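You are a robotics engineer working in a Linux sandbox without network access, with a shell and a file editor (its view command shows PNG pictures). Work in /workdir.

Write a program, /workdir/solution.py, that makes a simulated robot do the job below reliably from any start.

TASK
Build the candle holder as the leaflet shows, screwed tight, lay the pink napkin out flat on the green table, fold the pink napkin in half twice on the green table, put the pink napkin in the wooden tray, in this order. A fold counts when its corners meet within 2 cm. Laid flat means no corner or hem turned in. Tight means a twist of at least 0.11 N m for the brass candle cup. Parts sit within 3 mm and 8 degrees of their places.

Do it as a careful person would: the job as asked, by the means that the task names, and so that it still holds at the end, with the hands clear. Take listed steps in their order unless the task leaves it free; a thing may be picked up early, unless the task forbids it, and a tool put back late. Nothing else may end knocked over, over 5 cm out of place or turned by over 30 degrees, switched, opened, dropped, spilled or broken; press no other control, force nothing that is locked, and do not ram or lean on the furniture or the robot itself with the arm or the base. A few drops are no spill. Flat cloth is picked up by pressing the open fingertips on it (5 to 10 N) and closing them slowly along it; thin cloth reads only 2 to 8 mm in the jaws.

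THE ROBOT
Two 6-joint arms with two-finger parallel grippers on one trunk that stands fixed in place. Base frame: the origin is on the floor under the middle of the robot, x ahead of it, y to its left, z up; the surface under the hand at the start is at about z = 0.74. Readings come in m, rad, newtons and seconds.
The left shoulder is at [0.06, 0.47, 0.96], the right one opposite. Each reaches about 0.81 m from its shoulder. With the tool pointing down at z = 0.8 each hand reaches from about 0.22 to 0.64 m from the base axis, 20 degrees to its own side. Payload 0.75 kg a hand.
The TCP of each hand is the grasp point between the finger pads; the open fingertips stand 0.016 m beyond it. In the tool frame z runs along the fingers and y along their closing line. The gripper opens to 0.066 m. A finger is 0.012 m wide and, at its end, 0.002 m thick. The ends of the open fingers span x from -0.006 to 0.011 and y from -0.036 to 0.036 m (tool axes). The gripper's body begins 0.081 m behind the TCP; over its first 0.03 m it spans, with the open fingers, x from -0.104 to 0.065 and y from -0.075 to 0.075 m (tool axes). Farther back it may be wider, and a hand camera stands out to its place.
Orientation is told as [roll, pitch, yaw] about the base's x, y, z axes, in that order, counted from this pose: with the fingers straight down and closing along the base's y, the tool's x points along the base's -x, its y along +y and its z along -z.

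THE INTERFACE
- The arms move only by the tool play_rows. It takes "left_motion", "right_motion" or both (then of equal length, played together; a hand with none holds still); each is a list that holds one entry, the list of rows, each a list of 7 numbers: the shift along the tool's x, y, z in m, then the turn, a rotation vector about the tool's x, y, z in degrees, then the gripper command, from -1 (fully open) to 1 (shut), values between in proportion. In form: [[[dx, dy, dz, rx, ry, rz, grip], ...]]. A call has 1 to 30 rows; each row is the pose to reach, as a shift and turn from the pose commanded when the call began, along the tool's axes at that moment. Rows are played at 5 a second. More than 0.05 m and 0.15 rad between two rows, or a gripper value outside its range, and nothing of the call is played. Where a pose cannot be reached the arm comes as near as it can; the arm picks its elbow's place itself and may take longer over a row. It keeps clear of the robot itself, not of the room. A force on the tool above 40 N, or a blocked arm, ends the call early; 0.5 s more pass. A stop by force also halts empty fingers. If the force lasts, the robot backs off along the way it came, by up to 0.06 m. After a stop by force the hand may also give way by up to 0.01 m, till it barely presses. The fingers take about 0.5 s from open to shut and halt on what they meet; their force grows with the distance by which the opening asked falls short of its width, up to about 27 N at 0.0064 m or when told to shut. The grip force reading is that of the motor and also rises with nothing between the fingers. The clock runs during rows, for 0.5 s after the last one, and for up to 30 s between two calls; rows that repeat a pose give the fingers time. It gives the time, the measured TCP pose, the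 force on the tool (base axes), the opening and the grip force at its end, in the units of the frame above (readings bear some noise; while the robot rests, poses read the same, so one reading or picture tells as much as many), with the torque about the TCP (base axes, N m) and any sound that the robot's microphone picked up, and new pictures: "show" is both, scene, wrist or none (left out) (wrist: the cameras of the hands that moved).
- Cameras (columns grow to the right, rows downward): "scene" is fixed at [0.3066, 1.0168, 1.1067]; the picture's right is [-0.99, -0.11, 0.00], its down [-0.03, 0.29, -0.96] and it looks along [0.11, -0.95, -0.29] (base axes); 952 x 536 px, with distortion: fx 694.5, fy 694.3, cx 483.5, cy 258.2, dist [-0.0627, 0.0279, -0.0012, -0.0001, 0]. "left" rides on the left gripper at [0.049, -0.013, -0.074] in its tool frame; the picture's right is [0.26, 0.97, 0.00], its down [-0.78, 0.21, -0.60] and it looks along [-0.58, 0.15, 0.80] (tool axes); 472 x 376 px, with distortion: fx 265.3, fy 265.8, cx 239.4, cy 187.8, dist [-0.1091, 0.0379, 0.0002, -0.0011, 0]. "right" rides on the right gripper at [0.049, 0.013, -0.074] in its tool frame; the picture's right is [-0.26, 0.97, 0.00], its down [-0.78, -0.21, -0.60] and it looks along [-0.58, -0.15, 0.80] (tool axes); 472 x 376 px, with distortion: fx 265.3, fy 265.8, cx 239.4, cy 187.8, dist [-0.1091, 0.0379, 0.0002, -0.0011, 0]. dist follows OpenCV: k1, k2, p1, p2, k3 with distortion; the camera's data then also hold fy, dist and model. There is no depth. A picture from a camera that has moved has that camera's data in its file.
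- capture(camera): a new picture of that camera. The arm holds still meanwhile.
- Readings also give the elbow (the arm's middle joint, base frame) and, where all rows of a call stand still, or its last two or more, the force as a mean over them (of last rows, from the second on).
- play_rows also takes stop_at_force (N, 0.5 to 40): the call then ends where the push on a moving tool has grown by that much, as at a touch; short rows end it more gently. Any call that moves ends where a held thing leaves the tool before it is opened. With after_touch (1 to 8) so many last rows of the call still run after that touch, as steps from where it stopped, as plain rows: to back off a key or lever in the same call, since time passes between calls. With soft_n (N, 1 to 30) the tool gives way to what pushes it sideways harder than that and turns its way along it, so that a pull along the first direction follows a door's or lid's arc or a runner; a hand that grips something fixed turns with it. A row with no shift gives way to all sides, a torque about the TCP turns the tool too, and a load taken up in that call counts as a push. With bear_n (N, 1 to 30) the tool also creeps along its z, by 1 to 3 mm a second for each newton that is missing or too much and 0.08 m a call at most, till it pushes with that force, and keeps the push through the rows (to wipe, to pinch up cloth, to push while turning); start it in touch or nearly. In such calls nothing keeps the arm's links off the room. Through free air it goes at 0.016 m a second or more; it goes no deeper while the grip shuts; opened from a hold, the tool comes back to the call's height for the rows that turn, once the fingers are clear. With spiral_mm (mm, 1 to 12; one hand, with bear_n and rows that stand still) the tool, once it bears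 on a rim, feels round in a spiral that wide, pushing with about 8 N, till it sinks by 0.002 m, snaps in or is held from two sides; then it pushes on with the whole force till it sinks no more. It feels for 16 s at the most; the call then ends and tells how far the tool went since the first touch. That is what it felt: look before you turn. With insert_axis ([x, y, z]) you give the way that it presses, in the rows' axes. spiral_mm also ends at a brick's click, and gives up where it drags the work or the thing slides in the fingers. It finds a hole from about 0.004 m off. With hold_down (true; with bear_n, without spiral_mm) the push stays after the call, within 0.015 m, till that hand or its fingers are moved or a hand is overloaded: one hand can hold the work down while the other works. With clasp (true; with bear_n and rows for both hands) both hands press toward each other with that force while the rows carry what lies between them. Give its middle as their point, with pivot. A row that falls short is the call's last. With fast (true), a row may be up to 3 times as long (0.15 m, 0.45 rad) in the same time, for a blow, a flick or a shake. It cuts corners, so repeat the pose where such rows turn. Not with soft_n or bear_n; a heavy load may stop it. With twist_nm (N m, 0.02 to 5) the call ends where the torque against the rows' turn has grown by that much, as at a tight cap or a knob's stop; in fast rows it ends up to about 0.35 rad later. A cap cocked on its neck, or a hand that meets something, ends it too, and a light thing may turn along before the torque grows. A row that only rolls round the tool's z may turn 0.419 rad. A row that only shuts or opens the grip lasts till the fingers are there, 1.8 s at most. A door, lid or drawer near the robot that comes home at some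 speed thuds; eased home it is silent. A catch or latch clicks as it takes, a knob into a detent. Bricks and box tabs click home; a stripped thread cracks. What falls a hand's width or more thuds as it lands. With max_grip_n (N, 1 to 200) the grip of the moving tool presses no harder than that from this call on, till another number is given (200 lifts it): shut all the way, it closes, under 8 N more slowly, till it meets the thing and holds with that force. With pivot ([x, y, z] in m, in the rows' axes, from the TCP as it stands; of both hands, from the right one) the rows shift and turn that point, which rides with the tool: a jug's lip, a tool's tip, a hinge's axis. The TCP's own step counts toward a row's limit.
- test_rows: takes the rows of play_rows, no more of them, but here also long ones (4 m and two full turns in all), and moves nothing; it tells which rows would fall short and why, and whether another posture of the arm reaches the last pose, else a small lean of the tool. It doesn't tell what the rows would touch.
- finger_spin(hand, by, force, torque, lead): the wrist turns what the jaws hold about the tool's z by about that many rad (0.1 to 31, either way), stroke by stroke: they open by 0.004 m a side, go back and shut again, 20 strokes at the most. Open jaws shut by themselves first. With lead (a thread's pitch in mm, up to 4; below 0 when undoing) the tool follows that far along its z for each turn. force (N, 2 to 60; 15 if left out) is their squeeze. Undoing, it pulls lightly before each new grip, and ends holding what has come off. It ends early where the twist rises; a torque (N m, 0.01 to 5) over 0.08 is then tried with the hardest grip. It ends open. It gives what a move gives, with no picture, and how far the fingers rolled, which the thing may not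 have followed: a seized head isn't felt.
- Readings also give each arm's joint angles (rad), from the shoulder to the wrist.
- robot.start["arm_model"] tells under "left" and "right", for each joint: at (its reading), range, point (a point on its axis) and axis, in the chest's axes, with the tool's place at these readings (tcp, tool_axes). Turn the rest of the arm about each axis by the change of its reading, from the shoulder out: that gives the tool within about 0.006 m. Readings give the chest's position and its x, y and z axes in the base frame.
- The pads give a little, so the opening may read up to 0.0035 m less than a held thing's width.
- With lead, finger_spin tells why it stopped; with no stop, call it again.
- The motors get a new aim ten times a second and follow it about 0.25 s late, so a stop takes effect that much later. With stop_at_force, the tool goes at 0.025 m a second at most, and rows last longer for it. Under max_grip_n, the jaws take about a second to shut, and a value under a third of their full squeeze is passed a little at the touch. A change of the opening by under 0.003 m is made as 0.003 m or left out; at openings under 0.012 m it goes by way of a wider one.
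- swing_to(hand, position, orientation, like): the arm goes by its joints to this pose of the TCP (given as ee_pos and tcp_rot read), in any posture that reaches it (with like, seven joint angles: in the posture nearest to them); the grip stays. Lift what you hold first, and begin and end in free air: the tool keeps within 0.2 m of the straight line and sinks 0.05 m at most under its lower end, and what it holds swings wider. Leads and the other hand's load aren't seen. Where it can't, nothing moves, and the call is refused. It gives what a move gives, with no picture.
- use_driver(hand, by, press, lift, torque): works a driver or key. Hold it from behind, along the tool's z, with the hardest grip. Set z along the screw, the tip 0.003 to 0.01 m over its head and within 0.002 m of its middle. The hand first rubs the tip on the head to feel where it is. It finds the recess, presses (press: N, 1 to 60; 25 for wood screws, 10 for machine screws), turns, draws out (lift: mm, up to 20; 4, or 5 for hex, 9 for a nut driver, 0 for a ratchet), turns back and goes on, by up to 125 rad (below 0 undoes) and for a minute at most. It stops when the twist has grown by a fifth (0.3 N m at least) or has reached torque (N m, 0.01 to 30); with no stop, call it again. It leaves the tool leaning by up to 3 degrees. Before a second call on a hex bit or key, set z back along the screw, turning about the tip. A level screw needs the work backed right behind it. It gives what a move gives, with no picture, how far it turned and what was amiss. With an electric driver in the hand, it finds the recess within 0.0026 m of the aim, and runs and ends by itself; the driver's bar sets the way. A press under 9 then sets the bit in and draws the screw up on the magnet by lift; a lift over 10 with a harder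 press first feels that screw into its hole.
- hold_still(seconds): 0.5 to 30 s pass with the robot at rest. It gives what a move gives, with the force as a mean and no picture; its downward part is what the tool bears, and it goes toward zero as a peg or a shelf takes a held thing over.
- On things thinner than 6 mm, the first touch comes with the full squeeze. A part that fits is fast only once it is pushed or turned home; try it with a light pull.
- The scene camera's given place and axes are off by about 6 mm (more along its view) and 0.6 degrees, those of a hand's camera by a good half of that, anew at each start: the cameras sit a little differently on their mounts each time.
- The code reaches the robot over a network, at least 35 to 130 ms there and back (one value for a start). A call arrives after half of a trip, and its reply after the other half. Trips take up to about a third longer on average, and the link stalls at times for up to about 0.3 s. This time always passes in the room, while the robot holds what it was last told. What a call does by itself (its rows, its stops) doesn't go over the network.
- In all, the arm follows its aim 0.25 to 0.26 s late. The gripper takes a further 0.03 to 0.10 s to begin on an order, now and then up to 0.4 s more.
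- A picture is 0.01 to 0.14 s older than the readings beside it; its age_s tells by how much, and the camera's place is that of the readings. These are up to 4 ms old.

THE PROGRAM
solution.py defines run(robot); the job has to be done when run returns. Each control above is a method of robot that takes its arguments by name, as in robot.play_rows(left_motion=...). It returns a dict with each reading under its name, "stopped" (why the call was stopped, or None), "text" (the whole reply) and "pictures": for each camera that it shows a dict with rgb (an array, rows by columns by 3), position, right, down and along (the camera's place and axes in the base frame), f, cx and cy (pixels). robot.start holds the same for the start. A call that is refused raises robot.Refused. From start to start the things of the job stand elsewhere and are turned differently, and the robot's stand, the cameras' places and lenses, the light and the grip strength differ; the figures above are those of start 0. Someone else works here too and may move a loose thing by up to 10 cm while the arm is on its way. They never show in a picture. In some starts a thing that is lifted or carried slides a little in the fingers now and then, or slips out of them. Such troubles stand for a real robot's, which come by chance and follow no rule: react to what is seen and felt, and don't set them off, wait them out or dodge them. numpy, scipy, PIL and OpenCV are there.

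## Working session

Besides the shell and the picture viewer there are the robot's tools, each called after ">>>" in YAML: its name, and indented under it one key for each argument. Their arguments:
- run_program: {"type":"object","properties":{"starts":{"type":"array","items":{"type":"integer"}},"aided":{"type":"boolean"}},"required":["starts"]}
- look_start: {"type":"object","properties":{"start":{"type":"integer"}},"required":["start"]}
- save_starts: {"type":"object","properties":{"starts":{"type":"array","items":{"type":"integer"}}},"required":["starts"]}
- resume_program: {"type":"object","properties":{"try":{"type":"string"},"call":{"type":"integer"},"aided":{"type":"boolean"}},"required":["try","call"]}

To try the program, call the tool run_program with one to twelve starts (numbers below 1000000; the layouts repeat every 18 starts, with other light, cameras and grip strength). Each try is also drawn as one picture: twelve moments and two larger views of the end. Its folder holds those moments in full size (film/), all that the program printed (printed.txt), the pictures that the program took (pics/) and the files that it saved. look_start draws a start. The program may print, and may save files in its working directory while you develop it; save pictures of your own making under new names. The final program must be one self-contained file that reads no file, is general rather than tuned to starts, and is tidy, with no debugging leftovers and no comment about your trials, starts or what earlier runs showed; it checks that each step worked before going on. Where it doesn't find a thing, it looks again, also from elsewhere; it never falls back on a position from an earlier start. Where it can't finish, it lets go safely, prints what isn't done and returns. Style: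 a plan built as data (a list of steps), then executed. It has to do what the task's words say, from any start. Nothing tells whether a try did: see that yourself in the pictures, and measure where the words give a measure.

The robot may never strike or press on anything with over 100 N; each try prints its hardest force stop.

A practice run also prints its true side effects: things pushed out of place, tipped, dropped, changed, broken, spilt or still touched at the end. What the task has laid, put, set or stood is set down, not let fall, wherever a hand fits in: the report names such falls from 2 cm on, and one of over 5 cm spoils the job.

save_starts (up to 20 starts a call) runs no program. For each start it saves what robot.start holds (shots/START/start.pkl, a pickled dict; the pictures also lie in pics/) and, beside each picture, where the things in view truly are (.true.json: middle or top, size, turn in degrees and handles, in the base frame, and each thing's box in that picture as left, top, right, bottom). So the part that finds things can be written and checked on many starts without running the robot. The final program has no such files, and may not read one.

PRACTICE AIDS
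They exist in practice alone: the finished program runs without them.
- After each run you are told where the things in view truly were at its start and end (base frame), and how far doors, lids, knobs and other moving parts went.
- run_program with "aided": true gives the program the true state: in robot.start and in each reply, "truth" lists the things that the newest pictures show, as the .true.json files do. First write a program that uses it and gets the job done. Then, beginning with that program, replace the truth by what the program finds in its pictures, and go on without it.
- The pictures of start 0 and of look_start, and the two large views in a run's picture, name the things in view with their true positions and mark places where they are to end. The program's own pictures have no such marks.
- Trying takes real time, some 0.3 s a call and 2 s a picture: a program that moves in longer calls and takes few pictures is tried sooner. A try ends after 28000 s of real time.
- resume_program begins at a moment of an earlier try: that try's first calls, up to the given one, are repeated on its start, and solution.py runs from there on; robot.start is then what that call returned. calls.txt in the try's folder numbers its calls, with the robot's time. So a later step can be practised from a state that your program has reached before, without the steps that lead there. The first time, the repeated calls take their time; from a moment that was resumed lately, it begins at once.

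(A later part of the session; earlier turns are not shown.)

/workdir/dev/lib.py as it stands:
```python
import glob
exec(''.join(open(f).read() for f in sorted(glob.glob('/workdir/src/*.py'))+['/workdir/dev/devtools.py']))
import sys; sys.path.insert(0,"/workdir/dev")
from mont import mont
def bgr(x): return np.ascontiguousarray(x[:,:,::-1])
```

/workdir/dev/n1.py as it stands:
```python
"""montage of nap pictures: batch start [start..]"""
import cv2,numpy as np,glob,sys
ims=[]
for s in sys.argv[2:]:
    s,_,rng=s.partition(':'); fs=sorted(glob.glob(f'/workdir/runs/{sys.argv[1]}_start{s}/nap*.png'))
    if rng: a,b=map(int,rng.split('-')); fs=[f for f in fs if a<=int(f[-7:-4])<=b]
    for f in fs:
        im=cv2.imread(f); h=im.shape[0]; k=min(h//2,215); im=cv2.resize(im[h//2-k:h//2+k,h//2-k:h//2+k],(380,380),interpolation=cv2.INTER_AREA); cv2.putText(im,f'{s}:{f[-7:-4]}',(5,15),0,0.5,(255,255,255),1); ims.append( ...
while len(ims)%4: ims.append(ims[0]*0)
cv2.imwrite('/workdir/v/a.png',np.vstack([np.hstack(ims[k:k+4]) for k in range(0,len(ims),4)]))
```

```bash
cd /workdir; sed -n 278,292p src/65_napkin.py; cat src/60_napkin_seeing.py; cat dev/devtools.py
```

```text
                      for score, first, last in self.napkin.hems(hem * toward(self.site[1])))

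    def plan_sweep(self, hems, over=False):
        """The way and the poses to sweep the napkin out, or over, by the first of these hems that is in reach; or None."""
        arms, napkin, (centre, angle) = self.body.arms, self.napkin, self.site
        level = angle + math.pi / 2
        for (cost, hem, first, last), swing in itertools.product(hems, (0, 0.3, 0.6)):
            margins, places, lines = napkin.spots(first, last, hem)
            middle, chord, way = places.mean(0), places[0] - places[1], -hem if over else hem
            turned = wrap(heading(chord) - level)
            askew = turned + np.array([wrap(heading(hem * line) - heading(chord)) for line in lines])
            askew -= np.clip(askew, -swing, swing)
            stations = [{arm: Station(at(xy, 0.001), level + own) for arm, xy, own in zip(arms, places, askew)}]
            if any(self.room.floor_at(xy, level + own) != 0 for xy, own in zip(places, askew)) or not self.plan(stations)[1]:
                continue
# --------------------------------------------------------------------------------------------
# Seeing the napkin
# --------------------------------------------------------------------------------------------

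SIDE = 0.32             # of the napkin
CHECK = 0.04            # the spacing of its white lines
HEM_GAP = 0.05          # of the fingers as they pinch a hem


def line_offset(view, xy, way):
    """How far in this direction from a place the nearest white line across it runs, or 0 if none shows."""
    offsets, along = np.arange(-0.017, 0.0171, 0.0005), np.arange(-0.03, 0.03, 0.001)
    places = xy + offsets[:, None, None] * way + along[:, None] * across(way)
    points = np.dstack([places, np.full(places.shape[:2], TABLE_Z + 0.003)])
    tint = view.sample(view.tint, points)
    good = (view.sample(view.free.astype(np.float32), points) > 0.99) & is_cloth(tint)
    good = good.mean(0) > 0.95
    if good.sum() < 8:
        return 0.0
    red = np.convolve(np.median(tint[:, good, 0], 1), np.ones(9) / 9, "valid")
    return offsets[4 + red.argmin()] if np.median(red) - red.min() > 0.05 else 0.0


class Corner:
    """A corner of the napkin's outline, with the directions of its two sides: the second lies left of the first."""

    def __init__(self, xy, first, second, index):
        self.xy, self.first, self.second, self.index = xy, first, second, index
        self.score = 0.0


class Napkin:
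    """The napkin as it lies, from views of the hands' cameras."""

    def __init__(self, views, centre, half=0.3):
        self.map = top = Map(views, centre, half)
        pink = grown(grown(top.anywhere(is_pink), -2), 9)
        mask = grown(grown(pink & is_cloth(top.tint), 3), -3)
        mask = grown(grown(mask, -2), 2)
        if mask.sum() < 3000:
            raise Again("the napkin is not in view")
        self.rim = top.outline(mask)
        self.mask = np.zeros(mask.shape, np.uint8)
        cv2.fillPoly(self.mask, [np.round((self.rim - top.origin)[:, ::-1] / top.step).astype(np.int32)], 1)
        self.area = self.mask.sum() * top.step ** 2
        self.centre = top.xy[self.mask > 0].mean(0)
        self.whole = top.read(grown(top.known, -3), self.rim).mean() > 0.99
        self.corners = self.find_corners()
        self.quad = self.find_quad()
        self.middle, self.angle, self.sizes = fit_rectangle(self.rim)

    def bend(self, steps):
        """How far the rim turns to the left at each of its places, over this many steps to either side."""
        ahead, behind = np.roll(self.rim, -steps, 0) - self.rim, self.rim - np.roll(self.rim, steps, 0)
        return wrap(np.arctan2(ahead[:, 1], ahead[:, 0]) - np.arctan2(behind[:, 1], behind[:, 0]))

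    def find_quad(self):
        """The four places on the rim that span most: near left, near right, far right and far left."""
        quad = self.rim[(self.rim @ [[-1, -1, 1, 1], [1, -1, -1, 1]]).argmax(0)]
        for k in list(range(4)) * 3:
            quad[k] = self.rim[(self.rim @ across(quad[k - 1] - quad[k - 3])).argmax()]
        return np.roll(quad, -int((quad @ [-1, 1]).argmax()), 0)

    def hems(self, way):
        """The likeliest ends of a hem that faces this way, or of a sound one beside it: a score and two steps along the rim."""
        count = len(self.rim)
        worth, sound = 0.5 * np.clip(self.bend(28), 0, 1.5), np.zeros(count, bool)
        for corner in self.corners:
            worth[corner.index] += 0.1 + corner.score
            sound[corner.index] = corner.score > 0.45
        ends = np.union1d(np.arange(0, count, 14), [corner.index for corner in self.corners]).astype(int)
        first, last = (grid.ravel() for grid in np.meshgrid(ends, ends))
        steps = (last - first) % count
        length, facing = steps * self.map.step, unit(self.rim[last] - self.rim[first]) @ across(way)
        sound = sound[first] & sound[last] & (np.abs(length - SIDE + 0.005) < 0.025)
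        score = worth[first] + worth[last] + 2 * facing - 0.5 * ((length - 0.3) / 0.07) ** 2 + 1.8 * sound
        spread = self.area > 0.72 * SIDE ** 2
        if spread:      # what is turned in comes out best if it trails, so the hem should run between the short sides
            longer = self.sides - (np.roll(self.sides, 1) + np.roll(self.sides, -1)) / 2
            apart = (self.rim[first] + self.rim[last])[:, None] - self.quad - np.roll(self.quad, 1, 0)
            score += np.clip(longer / 0.009, -4, 2.5)[np.linalg.norm(apart, axis=2).argmin(1)]
        order = np.argsort(-score)
        order = order[((length > 0.18) & (length < 0.42) & (facing > np.where(sound | spread, -0.25, 0.3)))[order]][:90]
        return list(zip(score[order], first[order], first[order] + steps[order]))

    def depth(self, xy):
        """How far inside the rim a place lies."""
        return cv2.pointPolygonTest(self.rim.astype(np.float32), tuple(xy), True)

    def spot(self, end, way):
        """Going this way along the rim from a hem's end, the first place where both open fingers stand well on the cloth.

        Returns how far that is, the place, and the rim's direction there.
        """
        for steps in range(31, 56, 3):
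            before, here, after = self.rim[(end + way * steps + np.array([-18, 0, 18])) % len(self.rim)]
            line = unit(after - before)
            place = here + 0.012 * across(line)
            if min(self.depth(place + side * HEM_GAP / 2 * line) for side in (1, -1)) > 0.007:
                break
        return steps * self.map.step, place, line

    def spots(self, first, last, hem):
        """The same for both ends of a hem, that of the left hand first."""
        return [np.array(own) for own in zip(*[self.spot(first, 1), self.spot(last, -1)][::-hem])]

    @property
    def sides(self):
        return np.linalg.norm(self.quad - np.roll(self.quad, 1, 0), axis=1)

    @property
    def diagonals(self):
        return np.linalg.norm(self.quad[:2] - self.quad[2:], axis=1)

    @property
    def missing(self):
        """How far short the outline stays of each place where two of its sides would meet."""
        ends = [int(np.linalg.norm(self.rim - corner, axis=1).argmin()) for corner in self.quad]
        gaps = []
        for end in ends:
            lines = []
            for way in (1, -1):
                points = self.rim[(end + way * np.arange(45, 130)) % len(self.rim)]
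                lines.append((points.mean(0), np.linalg.svd(points - points.mean(0), full_matrices=False)[2][0]))
            (a, first), (b, second) = lines
            meeting = a + first * np.linalg.lstsq(np.c_[first, -second], b - a, rcond=None)[0][0]
            gaps.append(np.linalg.norm(self.rim - meeting, axis=1).min())
        return np.array(gaps)

    def chord(self, xy, way):
        """The ends of the straight cut through the napkin that passes this place in this direction."""
        steps = np.arange(-0.25, 0.25, 0.001)
        places = xy + steps[:, None, None] * way + np.linspace(-0.02, 0.02, 9)[:, None] * across(way)
        inside = steps[self.map.read(self.mask, places).mean(1) > 0.5]
        return xy + inside[0] * way, xy + inside[-1] * way

    def is_open(self):
        """Whether it is spread so far that all four corners show."""
        return self.area > 0.88 * SIDE ** 2 and sum(corner.score > 0.12 for corner in self.corners) >= 4

    def is_flat(self):
        """A corner or hem that is turned in would blunt the outline, or shorten a side or a diagonal."""
        return (self.is_open() and self.area > 0.95 * SIDE ** 2 and self.missing.max() < 0.0145
                and self.sides.min() > SIDE - 0.024 and self.diagonals.min() > 1.414 * SIDE - 0.02)

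    def is_folded(self, *sizes):
        """Whether it fills a rectangle of about these sizes. Layers that do not meet would cover more."""
        spare = np.sort(self.sizes) - sorted(sizes)
        return -0.015 < spare.min() and spare.max() < 0.028 and abs(self.area - math.prod(sizes)) < 0.0026

    def find_corners(self):
        """The sharp turns of the outline, scored by how much they look like a true corner lying flat."""
        rim, bend, corners = self.rim, self.bend(18), []
        peak = bend >= np.max([np.roll(bend, k) for k in range(-12, 13)], 0)
        for index in np.flatnonzero(peak & (bend > 0.7)):
            lines = []
            for way in (1, -1):
                points = rim[(index + way * np.arange(5, 34)) % len(rim)]
                direction = np.linalg.svd(points - points.mean(0), full_matrices=False)[2][0]
                lines.append((points.mean(0), direction * np.sign(direction @ (points[-1] - points[0]))))
            (a, first), (b, second) = lines
            xy = rim[index]
            if across(first) @ second > 0.6:
                xy = a + first * np.linalg.solve(np.c_[first, -second], b - a)[0]
            corner = Corner(xy if norm(xy - rim[index]) < 0.01 else rim[index], first, second, index)
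            corner.score = self.likeness(corner) * math.exp(-(first @ second / 0.4) ** 2)
            corners.append(corner)
        return sorted(corners, key=lambda corner: -corner.score)

    def likeness(self, corner):
        """How well the white lines near a corner run along both of its sides, as they do at a hem."""
        steps = np.arange(0.002, 0.056, 0.002)
        u, v = np.meshgrid(steps, steps, indexing="ij")
        places = corner.xy + u[..., None] * corner.first + v[..., None] * corner.second
        best = 0.0
        for tint, seen in zip(self.map.tints, self.map.seen):
            white = -np.clip(self.map.read(tint[..., 0], places), 0.15, 0.55)
            if self.map.read(seen, places).mean() < 0.97 or white.std() < 1e-4:
                continue
            lines = [np.exp(-(((steps - shift + CHECK / 2) % CHECK - CHECK / 2) / 0.0035) ** 2)
                     for shift in np.arange(-0.002, 0.008, 0.002)]
            for a in lines:
                for b in lines:
                    best = max(best, np.corrcoef(np.maximum.outer(a, b).ravel(), white.ravel())[0, 1])
        return best
# ---- development only ----
import pickle, time, os, sys
np.set_printoptions(precision=4, suppress=True, linewidth=170)
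_LOG=open('dev.txt','w') if os.path.exists('.link') else sys.stdout
def say(*a):
    print(*a,file=_LOG,flush=True)
class Recorder:
    def __init__(s,robot):
        s._r=robot; s.start=robot.start; s.Refused=robot.Refused; s.n=0; s.truth={}; s._t(robot.start)
        s.f=open('log.pkl','wb'); pickle.dump(('start',{},robot.start),s.f); s.t0=time.time(); s.time=robot.start.get('t',0)
    def _t(s,r):
        for t in r.get('truth') or []:
            if 'centre' in t: s.truth[t['name']]=t
    def __getattr__(s,name):
        def call(**kw):
            r=getattr(s._r,name)(**kw); s.n+=1; s._t(r); s.time=r.get('t',s.time)
            r2=dict(r)
            if r.get('pictures'):
                r2['pictures']={c:{**p,'rgb':cv2.imencode('.png',p['rgb'])[1]} for c,p in r['pictures'].items()}
            pickle.dump((name,kw,r2),s.f); s.f.flush()
            if name!='capture':
                hs=[h for h in('left','right') if h+'_motion' in kw or kw.get('hand')==h]
                say(f"  [{s.n}] t={s.time:.1f} rt={time.time()-s.t0:.0f} {name}",{k:v for k,v in kw.items() if 'motion' not in k} or '',*[f"{h[0]}:{len(kw.get(h+'_motion',[[]])[0])} {r[h+'_ee_pos']} F{r[h+'_force']} Tz{r[h+'_torque'][2]} w{r[h+'_width']}" for h in hs if h+'_ee_pos' in r],(r.get('stopped') or '')[:150],*[l for l in r['text'].split('\n') if ':' not in l[:32] and not l.startswith(('stopped','left joints','right joints'))],*[l for l in r['text'].split('\n') if l.startswith('sound')])
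            else: say(f"  [{s.n}] capture {kw['camera']}")
            return r
        return call
def read_log(path):
    out=[]
    with open(path+'/log.pkl','rb') as f:
        while True:
            try: x=pickle.load(f)
            except Exception: break
            if isinstance(x,list): return x
            for p in (x[2].get('pictures') or {}).values():
                if p['rgb'].ndim<3: p['rgb']=cv2.imdecode(p['rgb'],1)
            out.append(x)
    return out
class Replay:
    def __init__(s,start): s.start=start
def logged_views(path):
    L=read_log(path); body=Body(Replay(L[0][2])); V=[]
    for n,(name,kw,r) in enumerate(L):
        if 'left_ee_pos' in r: body.take(r)
        for c,p in (r.get('pictures') or {}).items():
            v=View(p,{'left':body.left,'right':body.right}.get(c)); v.n=n; v.cam=c; v.raw=p; v.truth={t['name']:t for t in r.get('truth') or [] if 'centre' in t}; V.append(v)
    return L,body,V
def dev_key(robot):
    return os.path.basename(os.getcwd()).split('_start')[1].split('_')[0]
def dev_cal(robot, body):
    """calibrate, or load the calibration when resumed"""
    f=f'/workdir/dev/cal/{dev_key(robot)}.pkl'
    if robot.start['t']>0.5 or (os.path.exists(f) and globals().get('SKIP_CAL')):
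        for a,c in zip(body.arms,pickle.load(open(f,'rb'))): a.offsets,a.mount,_,a.table=c
        return
    views,spots,share,unsure=calibrate(body); say('cal',len(spots),share,np.degrees(unsure))
    for a in body.arms: say(np.degrees(a.offsets),a.mount)
    pickle.dump([(a.offsets,a.mount,0,a.table) for a in body.arms],open(f,'wb'))
def load_cal(body,key,V=()):
    for a,c in zip(body.arms,pickle.load(open(f'/workdir/dev/cal/{key}.pkl','rb'))): a.offsets,a.mount,_,a.table=c
    for v in V: v.place()
def map_image(top):
    t=top.tint; g=t[...,2]-(t[...,0]+t[...,1])/3
    im=np.clip(np.exp(np.dstack([g+t[...,1]-0.1,g,g+t[...,0]-0.1]))*150,0,255).astype(np.uint8)*top.known[...,None].astype(np.uint8)
    return np.ascontiguousarray(im[::-1,::-1])
def map_px(top,xy):
    p=(np.asarray(xy)[...,:2]-top.origin)/top.step; n=len(top.xy)
    return np.round(np.stack([n-1-p[...,1],n-1-p[...,0]],-1)).astype(np.int32)
def draw_napkin(nap,truth=None,marks=()):
    top=nap.map; im=map_image(top); P=lambda xy:tuple(int(x) for x in map_px(top,xy))
    cv2.polylines(im,[map_px(top,nap.rim)],True,(255,120,0),1)
    for c in nap.corners:
        for d in (c.first,c.second): cv2.line(im,P(c.xy),P(c.xy+0.02*d),(0,0,0),1)
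        cv2.putText(im,f'{c.score:.2f}',P(c.xy-0.02*unit(c.first+c.second)+[0,0.012]),0,0.4,(0,0,160),1)
    if truth:
        for k,c in enumerate(truth['own_corners']): cv2.circle(im,P(c),2,(0,255,255),-1); cv2.putText(im,str(k),P(c),0,0.4,(0,255,255),1)
    for m in marks: cv2.circle(im,P(m),3,(0,200,0),-1)
    return im
TRUE_NAMES={'birch foot':'birch foot','leaf collar':'teal leaf collar','berry ring':'red berry ring','drip dish':'brass drip dish','candle cup':'brass candle cup','candle':'short red candle'}
def true_of(body,part):
    t=body.robot.truth.get(TRUE_NAMES[part.name])
    return np.array(t['centre'])-[0,0,TABLE_Z+part.height/2] if t else np.zeros(3)
def dev_survey(run):
    """views and spots of an earlier try's look round"""
    L,b,V=logged_views('/workdir/runs/'+run); load_cal(b,run.split('start')[1],V)
    vs=[v for v in V if v.arm and 0<v.n<28]
    return vs,adjust(vs,find_tracks(vs),b.arms)[0]
def dev_steps(b,steps):
    try:
        for f in steps:
            for k in range(6):
                try:
                    if k: b.recover()
                    f(); break
                except Again as e: say('W AGAIN',e)
            else: raise Failed('tries')
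    except Failed as e: say('W FAILED',e); print('failed',e)
def dev_corners(body):
    if not body.robot.truth: return ''
    body.view(); return [[round(x*1000) for x in (c[0],c[1],c[2]-TABLE_Z)] for c in body.robot.truth['pink napkin']['own_corners']]
def dev_look(f):
    n=f.napkin; r=f.body.robot; t=r.truth.get('pink napkin')
    cv2.imwrite(f'nap{r.n:03d}.png',draw_napkin(n,t,n.quad))
    say('LOOK',r.n,'rt',round(time.time()-r.t0),'area',round(n.area/SIDE**2,3),(n.sides*1000).round(),(n.diagonals*1000).round(),(n.sizes*1000).round(),(n.missing*1000).round(),n.whole,*([t['lies_open'],t['top_z'],[[round(x*1000) for x in (c[0],c[1],c[2]-TABLE_Z)] for c in t['own_corners']]] if t else []))
    if time.time()-r.t0>r.__dict__.get('limit',1e9): raise Late()
def dev_variant(body): return VARIANTS.get(int(dev_key(body.robot)),0)
VARIANTS={}
def dev_save(robot,room,b,f):
    d=dict(places={p.name:v for p,v in room.places.items()},built=[p.name for p in room.built],leaflet=room.leaflet and (room.leaflet.middle,room.leaflet.axes,room.leaflet.half),tray=room.tray,edge=room.edge,space=room.space,level=b.level,site=f.site,hem=f.swept,centre=f.napkin.centre)
    pickle.dump(d,open(f'state{robot.n:03d}.pkl','wb'))
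def dev_restore(body,path):
    d=pickle.load(open('/workdir/runs/'+path,'rb')); P={p.name:p for p in PARTS}
    room=Room.__new__(Room); room.places={P[n]:v for n,v in d['places'].items()}; room.built=[P[n] for n in d['built']]; room.leaflet=d['leaflet'] and Box(*d['leaflet'])
    room.tray,room.edge,room.space=d['tray'],d['edge'],d['space']; room.map=Map.__new__(Map); room.map.step=0.004; room.map.xy=np.array([-0.1,-0.55])+0.004*np.stack(np.mgrid[:300,:300],-1)
    b=Builder(body,room); b.level=d['level']; f=Folder.__new__(Folder); f.body,f.room,f.site,f.swept=body,room,d['site'],d['hem'] if isinstance(d['hem'],list) else [FAR]; f.napkin=Napkin.__new__(Napkin); f.napkin.centre=d['centre']
    return room,b,f
def dev_execute(robot,room,b,f,plan,limit=1e9):
    def wrap_(step,act=None):
        act=step.action
        def go():
            dev_save(robot,room,b,f); act()
        step.action=go
    for s in plan: wrap_(s)
    robot.limit=limit
    try: left=execute(plan)
    except Late: left=['late']
    say('W LEFT',left); print('left:',left[:1],'rt',round(time.time()-robot.t0))
class Late(Exception): pass
def dev_lays(f,poses,site,least):
    if least<0.002 or not f.body.robot.truth: return
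    d=np.r_[toward(site[1]),0]; sh=lambda P,w,h=0:{a:(p[0]+w*d+h*UP,p[1]) for a,p in P.items()}
    say('W B push back'); f.carry([sh(poses[-1],0.015)],0.05)
    say('W C no drag'); f.carry([poses[-2],sh(poses[-4],-0.02)],0.12,rest=3); f.carry([sh(poses[-3],-0.03),sh(poses[-2],-0.003),poses[-1]],0.1)
    say('W D again'); f.carry([poses[-2],poses[-4]],0.12,rest=3); f.carry(poses[-3:],0.1)
```

>>> resume_program:
  try: "044_start1"
  call: 252
  aided: true

```text
start 1: the program ran to its end; ended at 550 s after 72 calls; force stops 0; side effects: none; picture: runs/049_start1/film.png
truly, at the start (base frame, m): birch foot middle [0.542, 0.143, 0.769], turned 163.0 degrees; teal leaf collar middle [0.351, 0.387, 0.746], turned -91.0 degrees; red berry ring middle [0.491, 0.278, 0.746], turned 121.0 degrees; brass drip dish middle [0.634, 0.396, 0.745], turned -95.0 degrees; short red candle middle [0.413, 0.245, 0.777], turned -22.0 degrees; brass candle cup middle [0.474, 0.417, 0.755], turned -81.0 degrees; pink napkin middle [0.471, -0.018, 0.754], its own corners [[0.505, 0.012, 0.741], [0.566, -0.045, 0.741], [0.505, -0.158, 0.741], [0.351, 0.044, 0.741]], 36% lying open; green table top [0.605, 0.0, 0.74], turned -90.0 degrees; wooden tray top [0.477, -0.329, 0.745], turned -88.0 degrees; wooden tray middle [0.477, -0.329, 0.754], turned -88.0 degrees
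truly, at the end (base frame, m): birch foot middle [0.534, 0.363, 0.769], turned 172.0 degrees; teal leaf collar middle [0.351, 0.387, 0.746], turned -91.0 degrees; red berry ring middle [0.459, 0.363, 0.746], turned -164.0 degrees; brass drip dish middle [0.634, 0.396, 0.745], turned -95.0 degrees; short red candle middle [0.404, 0.322, 0.777], turned 14.0 degrees; brass candle cup middle [0.474, 0.417, 0.755], turned -81.0 degrees; pink napkin middle [0.464, 0.0, 0.741], its own corners [[0.31, -0.16, 0.741], [0.624, -0.16, 0.741], [0.624, 0.161, 0.743], [0.33, 0.134, 0.757]], 100% lying open; green table top [0.605, 0.0, 0.74], turned -90.0 degrees; wooden tray top [0.477, -0.329, 0.745], turned -88.0 degrees; wooden tray middle [0.477, -0.329, 0.754], turned -88.0 degrees
truly, parts that move: brown mailer left inner wall turns from 90 (shut) to 0 (open) degrees: -0 at the start, -0 to -0 on the way, -0 at the end; brown mailer left outer wall turns from 90 (shut) to 0 (open) degrees: -0 at the start, -0 to -0 on the way, -0 at the end; brown mailer left front ear turns from 90 (shut) to 0 (open) degrees: -0 at the start, -0 to -0 on the way, -0 at the end; light switch rocker turns from -7 (shut) to 7 (open) degrees: 7 at the start, 7 to 7 on the way, 7 at the end
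```

```bash
cd /workdir; grep -E '^(W|LOOK)' runs/049_start1/dev.txt | cut -c1-260; python3 dev/n1.py 049 1
```

```text
W site (array([0.462, 0.   ]), 0.0)
LOOK 3 rt 13 area 0.951 [288. 288. 310. 310.] [424. 420.] [327. 319.] [10.  4.  9. 26.] True 0.93 0.758 [[608, -172, 1], [295, -163, 1], [303, 116, 1], [578, 123, 1]]
W blunt 3 [0.6099 0.121 ] [0.6072 0.1193] 20
W in [[617, -160, 1], [302, -162, 3], [311, 126, 1], [560, 109, 9]]
LOOK 14 rt 51 area 0.955 [284. 290. 311. 296.] [423. 412.] [324. 319.] [ 9.  4.  6. 17.] True 0.94 0.76 [[617, -159, 1], [302, -162, 3], [311, 126, 1], [573, 122, 1]]
W blunt 3 [0.6188 0.1358] [0.5965 0.1305] 23
W sweep 1 311 0 0.09 4.2 [31, 34] [0.5877 0.1084] [ 0.6077 -0.1224] over
W pinch [15, 12] [0.0126, 0.0132] [0.0018, 0.0021] [0.0015, 0.0021]
W carried [0.0015, 0.0021] [[716, -108, 327], [681, -142, 33], [668, 136, 50], [691, 97, 296]]
W carried [0.0015, 0.0018] [[356, -108, 11], [582, -166, 3], [571, 157, 6], [326, 102, 9]]
W carried [0.0015, 0.0018] [[356, -99, 4], [580, -166, 1], [569, 157, 5], [326, 91, 2]]
LOOK 36 rt 210 area 0.832 [252. 311. 255. 310.] [404. 397.] [275. 323.] [11. 14.  1.  8.] True 0.81 0.758 [[332, -151, 18], [551, -160, 2], [539, 160, 7], [304, 127, 1]]
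W blunt 0 [0.2889 0.1484] [0.2908 0.1474] 17
W stroke [0.2908 0.1474] [-0.6509  0.7592] 0
LOOK 46 rt 254 area 0.83 [252. 330. 252. 321.] [416. 407.] [268. 336.] [ 7. 10.  3.  2.] True 0.81 0.756 [[308, -108, 14], [521, -111, 2], [500, 208, 7], [267, 170, 1]]
W blunt 0 [0.2542 0.1995] [0.2509 0.1996] 16
W sweep 1 327 0 0.06 9.11 [31, 34] [0.4955 0.1808] [ 0.5113 -0.0786] 
W regather 0.0339
W pinch [15, 13] [0.0141, 0.0129] [0.0021, 0.0021] [0.0021, 0.0021]
W carried [0.0021, 0.0018] [[215, -149, 16], [249, -118, 268], [256, 129, 283], [197, 126, 49]]
W carried [0.0021, 0.0018] [[291, -167, 1], [602, -103, 22], [600, 115, 29], [309, 131, 18]]
W carried [0.0021, 0.0021] [[300, -166, 1], [602, -100, 1], [605, 104, 4], [318, 131, 18]]
LOOK 72 rt 382 area 1.001 [294. 312. 305. 308.] [423. 439.] [325. 325.] [23.  4. 14.  3.] True 1.0 0.757 [[310, -160, 1], [624, -160, 1], [624, 161, 3], [330, 134, 17]]
```

View /workdir/v/a.png

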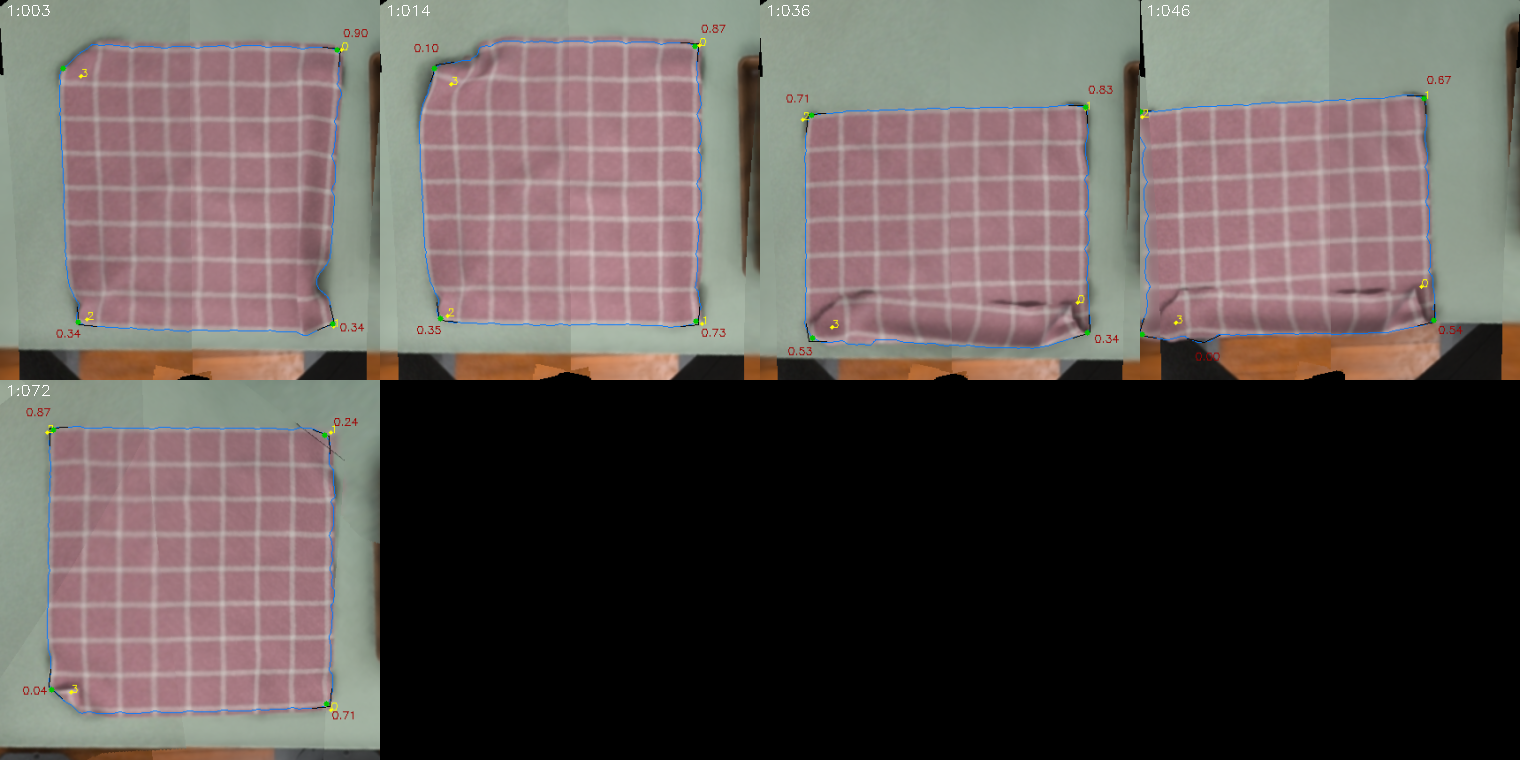

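```bash
cd /workdir; cat dev/n4.py; ls runs/049_start1/pics | tail -8; ls runs/049_start1/film; sed -n 1,400p src/20_robot.py
```

```text
"""crop around true corner k in chosen pictures: run k r n..."""
exec(open('/workdir/dev/lib.py').read())
L,b,V=logged_views('runs/'+sys.argv[1]); load_cal(b,sys.argv[1].split('start')[1],V); k=int(sys.argv[2]); r=int(sys.argv[3]); ns=[int(a) for a in sys.argv[4:]]; ims=[];names=[]
for v in V:
    if v.n not in ns or 'pink napkin' not in v.truth: continue
    p=v.project(np.array(v.truth['pink napkin']['own_corners'][k])); z=240/r
    im=cv2.getRectSubPix(bgr(v.rgb),(2*r,2*r),tuple(map(float,p))); im=cv2.resize(im,(480,480),interpolation=cv2.INTER_CUBIC); cv2.circle(im,(240,240),2,(0,255,255),-1); ims.append(im); names.append(f'{v.n}{v.cam[0]}')
cv2.imwrite('v/a.png',mont(ims,3,1,names))
363_left.json
363_left.png
364_right.json
364_right.png
366_left.json
366_left.png
367_right.json
367_right.png
00_0s.png
01_22s.png
02_72s.png
03_103s.png
04_128s.png
05_188s.png
06_237s.png
07_339s.png
08_419s.png
09_471s.png
10_536s.png
11_550s.png
# --------------------------------------------------------------------------------------------
# Arms and cameras
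# --------------------------------------------------------------------------------------------

class Arm:
    """One arm: its kinematics, the errors of its readings, and its last state."""

    JOINTS = [0, 1, 3, 4, 5, 6]
    UPPER_ARM = 0.306
    FOREARM = 0.3
    HAND = 0.2          # from the wrist to the TCP
    REACH = 0.588       # from the shoulder to the wrist, a little short of a stretched elbow
    LOWEST = 0.06       # the elbow stays this far over the shoulder, short of that joint's stop
    SAG = np.array([0, 0.04, 0.023, 0.035, 0.05, 0])                    # rad a joint gives per metre of the hand's lever
    GIVE = np.array([0.007, 0.0038, 0.0029, 0.012, 0.012, 0])           # rad a joint gives per N m
    STICK = np.array([0.0042, 0.0098, 0.0078, 0.001, 0.001, 0.003])     # rad a joint trails its command, for friction

    def __init__(self, name, start):
        model = start["arm_model"][name]
        self.name = name
        self.side = 1 if name == "left" else -1
        self.base = np.array(start["chest position"])
        self.axes = np.array([unit(model["axis"][j]) for j in self.JOINTS])
        self.points = np.array(model["point"])[self.JOINTS]
        self.zero = np.array(model["at"])[self.JOINTS]
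        self.limits = np.array(model["range"])[self.JOINTS]
        self.tcp = np.array(model["tcp"])
        left, _, right = np.linalg.svd(np.array(model["tool_axes"]).T)
        self.tool = left @ right
        self.shoulder = self.base + self.points[1]
        self.offsets = np.zeros(6)      # true joint angles less their readings
        self.mount = np.zeros(6)        # the camera's shift on its mount and its turn about the fingertips
        self.table = np.zeros(3)        # the table's colour in the camera
        self.lead = np.zeros(6)         # how far each joint's command is ahead of it
        self.load = np.zeros(6)         # and how much farther, to press the tool down
        self.aim = np.zeros(6)          # the joint angles that the last row was meant to reach
        self.read(start)
        self.grip = grip_for(self.width)
        self.resync()

    def chain(self, q):
        """Joint axes, points on them, and the tool's position and orientation at these angles."""
        rot, pos, axes, points = np.eye(3), self.base, [], []
        for axis, point, angle in zip(self.axes, self.points, q - self.zero):
            axes.append(rot @ axis)
            points.append(rot @ point + pos)
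            rot = rot @ turn(axis * angle)
            pos = points[-1] - rot @ point
        return np.array(axes), np.array(points), rot @ self.tcp + pos, rot @ self.tool

    def solve(self, pos, rot, q):
        """Joint angles near q that put the tool at this pose, or as near to it as they get."""
        for _ in range(40):
            axes, points, now_pos, now_rot = self.chain(q)
            miss = np.r_[pos - now_pos, turn_of(rot @ now_rot.T)]
            if np.abs(miss).max() < 2e-6:
                break
            jacobian = np.c_[np.cross(axes, now_pos - points), axes].T
            step = np.linalg.solve(jacobian.T @ jacobian + 1e-5 * np.eye(6), jacobian.T @ miss)
            q = q + step * min(1.0, 0.3 / max(np.abs(step).max(), 1e-9))
            q[2] = max(q[2], self.limits[2, 0] + 0.1)
        return q

    def read(self, reply):
        roll, pitch, yaw = reply[self.name + "_tcp_rot"]
        rot = turn([0, 0, yaw]) @ turn([0, pitch, 0]) @ turn([roll, 0, 0]) @ DOWN
        self.reading = (np.array(reply[self.name + "_ee_pos"]), rot)
        self.q = self.solve(*self.reading, np.array(reply[self.name + "_joint angles"])[self.JOINTS])
        self.width = reply[self.name + "_width"]
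        self.force = np.array(reply.get(self.name + "_mean force", reply[self.name + "_force"]))
        self.torque = np.array(reply[self.name + "_torque"])

    def sag(self, q):
        axes, points, tcp, tool = self.chain(q)
        return self.SAG * np.cross(axes, tcp - 0.09 * tool[:, 2] - points)[:, 2]

    def resync(self):
        """Reckon the commanded orientation, along whose axes rows are told, from the reading."""
        self.commanded = self.chain(self.q + self.sag(self.q))[3]

    def slacken(self):
        """Take it that the command lies where the arm has come to rest."""
        self.lead, self.load = np.zeros(6), np.zeros(6)

    @property
    def pose(self):
        """Where the tool truly is."""
        return self.chain(self.q + self.offsets)[2:]

    @property
    def pos(self):
        return self.pose[0]

    @property
    def rot(self):
        return self.pose[1]

    @property
    def tip(self):
        pos, rot = self.pose
        return pos + TIP * rot[:, 2]

    def forearm(self, wrist):
        """The elbow's axis and the forearm's direction, with the wrist at this place or these places."""
        line = wrist - self.shoulder
        far = np.linalg.norm(line, axis=-1, keepdims=True)
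        hinge = unit(np.cross(UP, line))
        bend = np.arccos(np.clip((self.FOREARM ** 2 + far ** 2 - self.UPPER_ARM ** 2) / (2 * self.FOREARM * far), -1, 1))
        return hinge, (np.cos(bend) * line + np.sin(bend) * np.cross(hinge, line)) / far

    def wrist(self, pos, rot):
        """The wrist's place, the forearm's roll and the wrist's pitch and roll, for a pose or for poses."""
        closing, pointing = rot[..., 1], rot[..., 2]
        place = pos - self.HAND * pointing
        hinge, forearm = self.forearm(place)
        axis = np.cross(forearm, pointing)
        angles = [np.arctan2(dot(np.cross(hinge, axis), forearm), dot(hinge, axis)),
                  np.arctan2(np.linalg.norm(axis, axis=-1), dot(forearm, pointing)),
                  np.arctan2(dot(np.cross(axis, closing), pointing), dot(axis, closing))]
        return np.concatenate([place, np.stack(angles, -1)], -1)

    def pose_of(self, wrist):
        """The pose that belongs to a wrist's place and angles."""
        hinge, forearm = self.forearm(wrist[:3])
        axis = turn(forearm * wrist[3]) @ hinge
        pointing = turn(axis * wrist[4]) @ forearm
        closing = turn(pointing * wrist[5]) @ axis
        return wrist[:3] + self.HAND * pointing, np.stack([np.cross(closing, pointing), closing, pointing], 1)

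    def glide(self, a, b, share):
        """The pose a share of the way from a to b, with the wrist on a straight line and its joints turning evenly."""
        return self.pose_of((1 - share) * self.wrist(*a) + share * self.wrist(*b))

    def reaches(self, pos, rot):
        """Whether a pose is in reach and clear of the stand, with the wrist not straight and no joint near a stop."""
        wrist = self.wrist(pos, rot)
        far = np.linalg.norm(wrist[..., :3] - self.shoulder, axis=-1)
        elbow = wrist[..., :3] - self.FOREARM * self.forearm(wrist[..., :3])[1] - self.shoulder
        clear = ((pos[..., 0] > 0.225) | (pos[..., 2] > 0.9)) & (hand_box((pos, rot)).gap(STAND) > 0)
        return (clear & (far > 0.22) & (far < self.REACH) & (elbow[..., 2] > self.LOWEST) & (np.abs(wrist[..., 3]) < 1.45)
                & (wrist[..., 4] > 0.3) & (wrist[..., 4] < 2.0) & (np.abs(wrist[..., 5]) < 2.9))

    def follows(self, *path):
        """Whether every pose along these straight legs is in reach, with no wrist roll past its stop."""
        poses = [between(a, b, share) for a, b in zip(path, path[1:]) for share in np.linspace(0, 1, 7)]
        return (all(self.reaches(*pose) for pose in poses)
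                and np.abs(np.diff([self.wrist(*pose)[5] for pose in poses])).max() < 2)

    def bearing(self, xy):
        return heading(np.asarray(xy)[:2] - self.shoulder[:2])

    def leaning(self, tip, yaw, most=0.8):
        """The most upright pose that puts the fingertips at tip with this yaw, or None."""
        for lean in np.arange(0, most + 0.001, 0.025):
            rot = attitude(yaw, lean)
            if self.reaches(tip - TIP * rot[:, 2], rot):
                return tip - TIP * rot[:, 2], rot
        return None

    def reaching(self, tip, rot, most=1.25):
        """The pose with the fingertips at tip that is tilted least from rot, outward, to be in reach; or None."""
        hinge = np.r_[-across(toward(self.bearing(tip))), 0]
        for tilt in np.arange(0, most + 0.001, 0.025):
            tilted = turn(hinge * tilt) @ rot
            if self.reaches(tip - TIP * tilted[:, 2], tilted):
                return tip - TIP * tilted[:, 2], tilted
        return None

    def rows(self, poses, grips, presses):
        """The rows that lead through these true poses with these downward forces.

        Each joint is led by what its friction holds back and by what it gives under the force. Rows count
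        from the last command, which the readings give away only while the tool presses on nothing.
        """
        q, lead, rows = self.aim if self.load.any() else self.q, self.lead, []
        start = self.chain(q + self.sag(q) + lead + self.load)[2:]
        if not self.load.any() and norm(turn_of(self.commanded @ start[1].T)) > 0.06:
            self.resync()
        turned_at = q + self.load
        for pose, grip, press in zip(poses, grips, presses):
            q = self.solve(*pose, q + self.offsets) - self.offsets
            axes, points, tcp, tool = self.chain(q)
            self.load = -press * self.GIVE * np.cross(axes, tcp + TIP * tool[:, 2] - points)[:, 2]
            moves = np.abs(q + self.load - turned_at) > 0.0012
            lead = np.where(moves, self.STICK * np.sign(q + self.load - turned_at), lead)
            turned_at = np.where(moves, q + self.load, turned_at)
            pos, rot = self.chain(q + self.sag(q) + lead + self.load)[2:]
            shift = self.commanded.T @ (pos - start[0])
            swing = self.commanded.T @ turn_of(rot @ start[1].T)
            rows.append([*shift, *np.degrees(swing), grip])
        self.aim, self.lead = q, lead
        return rows


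def halved(rows):
    """The arms' rows, with more put in wherever a step would be too long."""
    table = np.array(list(rows.values()))
    while True:
        steps = np.diff(table[..., :6], axis=1, prepend=0)
        long = ((np.linalg.norm(steps[..., :3], axis=2) > 0.049) | (np.linalg.norm(steps[..., 3:], axis=2) > 8.4)).any(0)
        if not long.any():
            return dict(zip(rows, table))
        middles = table - np.pad(steps, ((0, 0), (0, 0), (0, 1))) / 2
        table = np.insert(table, np.flatnonzero(long), middles[:, long], axis=1)


def grip_for(width):
    """The gripper command for this gap."""
    return float(np.clip(1 - 2 * width / OPENING, -1, 1))


class View:
    """A picture with its camera. The place of a hand's camera follows that arm's calibration."""

    def __init__(self, picture, arm=None):
        self.rgb = np.ascontiguousarray(picture["rgb"])
        self.size = np.array(self.rgb.shape[1::-1])
        self.matrix = np.array([[picture["f"], 0, picture["cx"]],
                                [0, picture.get("fy", picture["f"]), picture["cy"]], [0, 0, 1.0]])
        self.dist = np.array(picture.get("dist", np.zeros(5)), float)
        left, _, right = np.linalg.svd(np.stack([picture[k] for k in ("right", "down", "along")], 1))
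        self.told = (np.array(picture["position"], float), left @ right)
        self.arm = arm
        if arm:
            self.joints = arm.chain(arm.q)
            self.width = arm.width
        self.place()

    def free(self):
        """The pixels that the fingers leave free."""
        return ~finger_mask(self, 4)

    def tint(self):
        """The log colours, less those of the table."""
        return log_colour(self.rgb) - self.arm.table

    def placed(self, offsets, mount):
        """The camera's pose, given these errors of the joints and of its mount."""
        axes, points, tcp, tool = self.joints
        tip, twist = tcp + TIP * tool[:, 2], turn(tool @ mount[3:])
        pos, rot = tip + twist @ (self.told[0] - tip) + tool @ mount[:3], twist @ self.told[1]
        for j in range(5, -1, -1):
            swing = turn(axes[j] * offsets[j])
            pos, rot = points[j] + swing @ (pos - points[j]), swing @ rot
        return pos, rot

    def place(self):
        arm = self.arm
        self.pos, self.rot = self.placed(arm.offsets, arm.mount) if arm else self.told

    def project(self, points):
        """Pixels of base-frame points; far outside the picture for what the camera cannot see."""
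        local = (np.asarray(points, float) - self.pos) @ self.rot
        flat = local[..., :2] / np.maximum(local[..., 2:], 1e-6)
        x, y = flat[..., 0], flat[..., 1]
        r2 = np.minimum(x * x + y * y, 4.0)
        k1, k2, p1, p2, k3 = self.dist
        gain = 1 + r2 * (k1 + r2 * (k2 + r2 * k3))
        u = x * gain + 2 * p1 * x * y + p2 * (r2 + 2 * x * x)
        v = y * gain + p1 * (r2 + 2 * y * y) + 2 * p2 * x * y
        pixels = np.stack([u, v], -1) * np.diag(self.matrix)[:2] + self.matrix[:2, 2]
        return np.where(r2[..., None] < 4.0, pixels, -1e4)

    def local_rays(self, pixels):
        pixels = np.asarray(pixels, float)
        flat = cv2.undistortPoints(pixels.reshape(-1, 1, 2), self.matrix, self.dist)[:, 0]
        rays = np.c_[flat, np.ones(len(flat))]
        return (rays / np.linalg.norm(rays, axis=1, keepdims=True)).reshape(*pixels.shape[:-1], 3)

    def rays(self, pixels):
        return self.local_rays(pixels) @ self.rot.T

    def ground(self, pixels, height=0.0):
        """Where the rays of these pixels meet the level at this height over the table."""
        rays = self.rays(pixels)
        return self.pos + rays * ((TABLE_Z + height - self.pos[2]) / np.minimum(rays[..., 2:], -1e-3))

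    def sample(self, image, points):
        """Values of an image of this view at the pixels of a 2-D array of points."""
        pixels = self.project(points).astype(np.float32)
        return cv2.remap(image, pixels[..., 0], pixels[..., 1], cv2.INTER_LINEAR)


class Body:
    """The robot's two arms, moved in true base-frame poses."""

    def __init__(self, robot):
        self.robot = robot
        self.left, self.right = self.arms = [Arm(name, robot.start) for name in ("left", "right")]
        self.reply = robot.start

    def take(self, reply):
        self.reply = reply
        for arm in self.arms:
            arm.read(reply)
        return reply

    def view(self, arm=None):
        """A new picture from an arm's camera, or from the scene camera."""
        name = arm.name if arm else "scene"
        return View(self.robot.capture(camera=name)["pictures"][name], arm)

    def play(self, rows, **options):
        """Play rows, given for each arm; tells why the call was stopped, or None."""
        motions = {arm.name + "_motion": [np.array(own, float).tolist()] for arm, own in rows.items()}
        try:
            stopped = self.take(self.robot.play_rows(**motions, **options))["stopped"]
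        except self.robot.Refused as refusal:
            for arm in rows:
                arm.slacken()
            raise Again(f"the robot refuses a move: {refusal}")
        for arm, own in rows.items():
            swing = np.radians(own[-1][3:6])
            arm.grip = own[-1][6]
            arm.commanded = arm.commanded @ turn(swing)
            if stopped:
                arm.slacken()
                if norm(swing) > 0.02:
                    arm.resync()
        return stopped

    def follow(self, poses, grip=None, press=0.0, **options):
        """Move arms together through their poses, one a row. Grip and press are numbers, or lists by row."""
        total = len(next(iter(poses.values())))
        size = math.ceil(total / math.ceil(total / 20))
        for first in range(0, total, size):
            part = slice(first, first + size)
            rows = {arm: arm.rows(own[part], np.resize(arm.grip if grip is None else grip, total)[part],
                                  np.resize(press, total)[part]) for arm, own in poses.items()}
            stopped = self.play(halved(rows), **options)
            if stopped:
                return stopped
            for arm, own in poses.items():
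                if not arm.load.any():
                    arm.lead = np.clip(arm.aim + arm.lead - arm.q, -arm.STICK, arm.STICK)
                goal = own[part][-1]
                if norm(goal[0] - arm.pos) > 0.03 or norm(turn_of(goal[1] @ arm.rot.T)) > 0.2:
                    arm.slacken()
                    stopped = "the arm falls short"
                    say("W SHORT", arm.name, goal[0], arm.pos)
            if stopped:
                return stopped
        return None

    def move(self, paths, speed=0.2, rest=0, **options):
        """Move arms together along straight legs through their lists of poses, equal in number."""
        poses = {arm: [] for arm in paths}
        last = {arm: arm.pose for arm in paths}
        for leg in zip(*paths.values()):
            goal = dict(zip(paths, leg))
            count = max(max(norm(goal[arm][0] - last[arm][0]) * 5 / speed,
                            norm(turn_of(goal[arm][1] @ last[arm][1].T)) / 0.11) for arm in paths)
            count = max(1, math.ceil(count))
            for arm in paths:
                poses[arm] += [between(last[arm], goal[arm], (k + 1) / count) for k in range(count)]
            last = goal
        return self.follow({arm: own + own[-1:] * rest for arm, own in poses.items()}, **options)

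    def travel(self, goals, speed=0.25, **options):
        """Move arms through free air to their poses, however far their wrists have to turn."""
        starts = {arm: arm.pose for arm in goals}
        shares = np.linspace(0, 1, 9)
        paths = {arm: [arm.glide(starts[arm], goals[arm], share) for share in shares] for arm in goals}
        step = max(max(norm(b[0] - a[0]) * 5 / speed, norm(turn_of(b[1] @ a[1].T)) / 0.135)
                   for path in paths.values() for a, b in zip(path, path[1:]))
        count = max(1, math.ceil(8 * step))
        return self.follow({arm: [arm.glide(starts[arm], goals[arm], (k + 1) / count) for k in range(count)]
                            for arm in goals}, **options)

    def go(self, arm, *path, **options):
        return self.move({arm: path}, **options)

    def still(self, arms, grips, **options):
        """Rows that only work the fingers."""
        return self.play({arm: [[0, 0, 0, 0, 0, 0, grip] for grip in grips] for arm in arms}, **options)

    def roll(self, arm, angle, step=0.4, grip=None, **options):
        """Turn only the last joint, by this much a row."""
        count = math.ceil(abs(angle) / step)
        arm.aim = arm.aim - np.r_[np.zeros(5), angle]
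        grip = arm.grip if grip is None else grip
        return self.play({arm: [[0, 0, 0, 0, 0, math.degrees(angle) * (k + 1) / count, grip] for k in range(count)]}, **options)

    def settle(self, goals, within=0.001, tries=4):
        """Bring arms to their poses against the friction of their joints."""
        for _ in range(tries):
            off = {arm: [pose] for arm, pose in goals.items()
                   if norm(pose[0] - arm.pos) > within or norm(turn_of(pose[1] @ arm.rot.T)) > 12 * within}
            if not off:
                return True
            self.move(off, speed=0.1)
        return False
```

```bash
cd /workdir; python3 dev/n4.py 049_start1 3 40 68 69 71 72 63 64; grep -n capture runs/049_start1/dev.txt | tail -8
```

```text
60:  [46] capture right
77:  [58] capture scene
80:  [60] capture scene
83:  [62] capture scene
90:  [68] capture left
91:  [69] capture right
93:  [71] capture left
94:  [72] capture right
```

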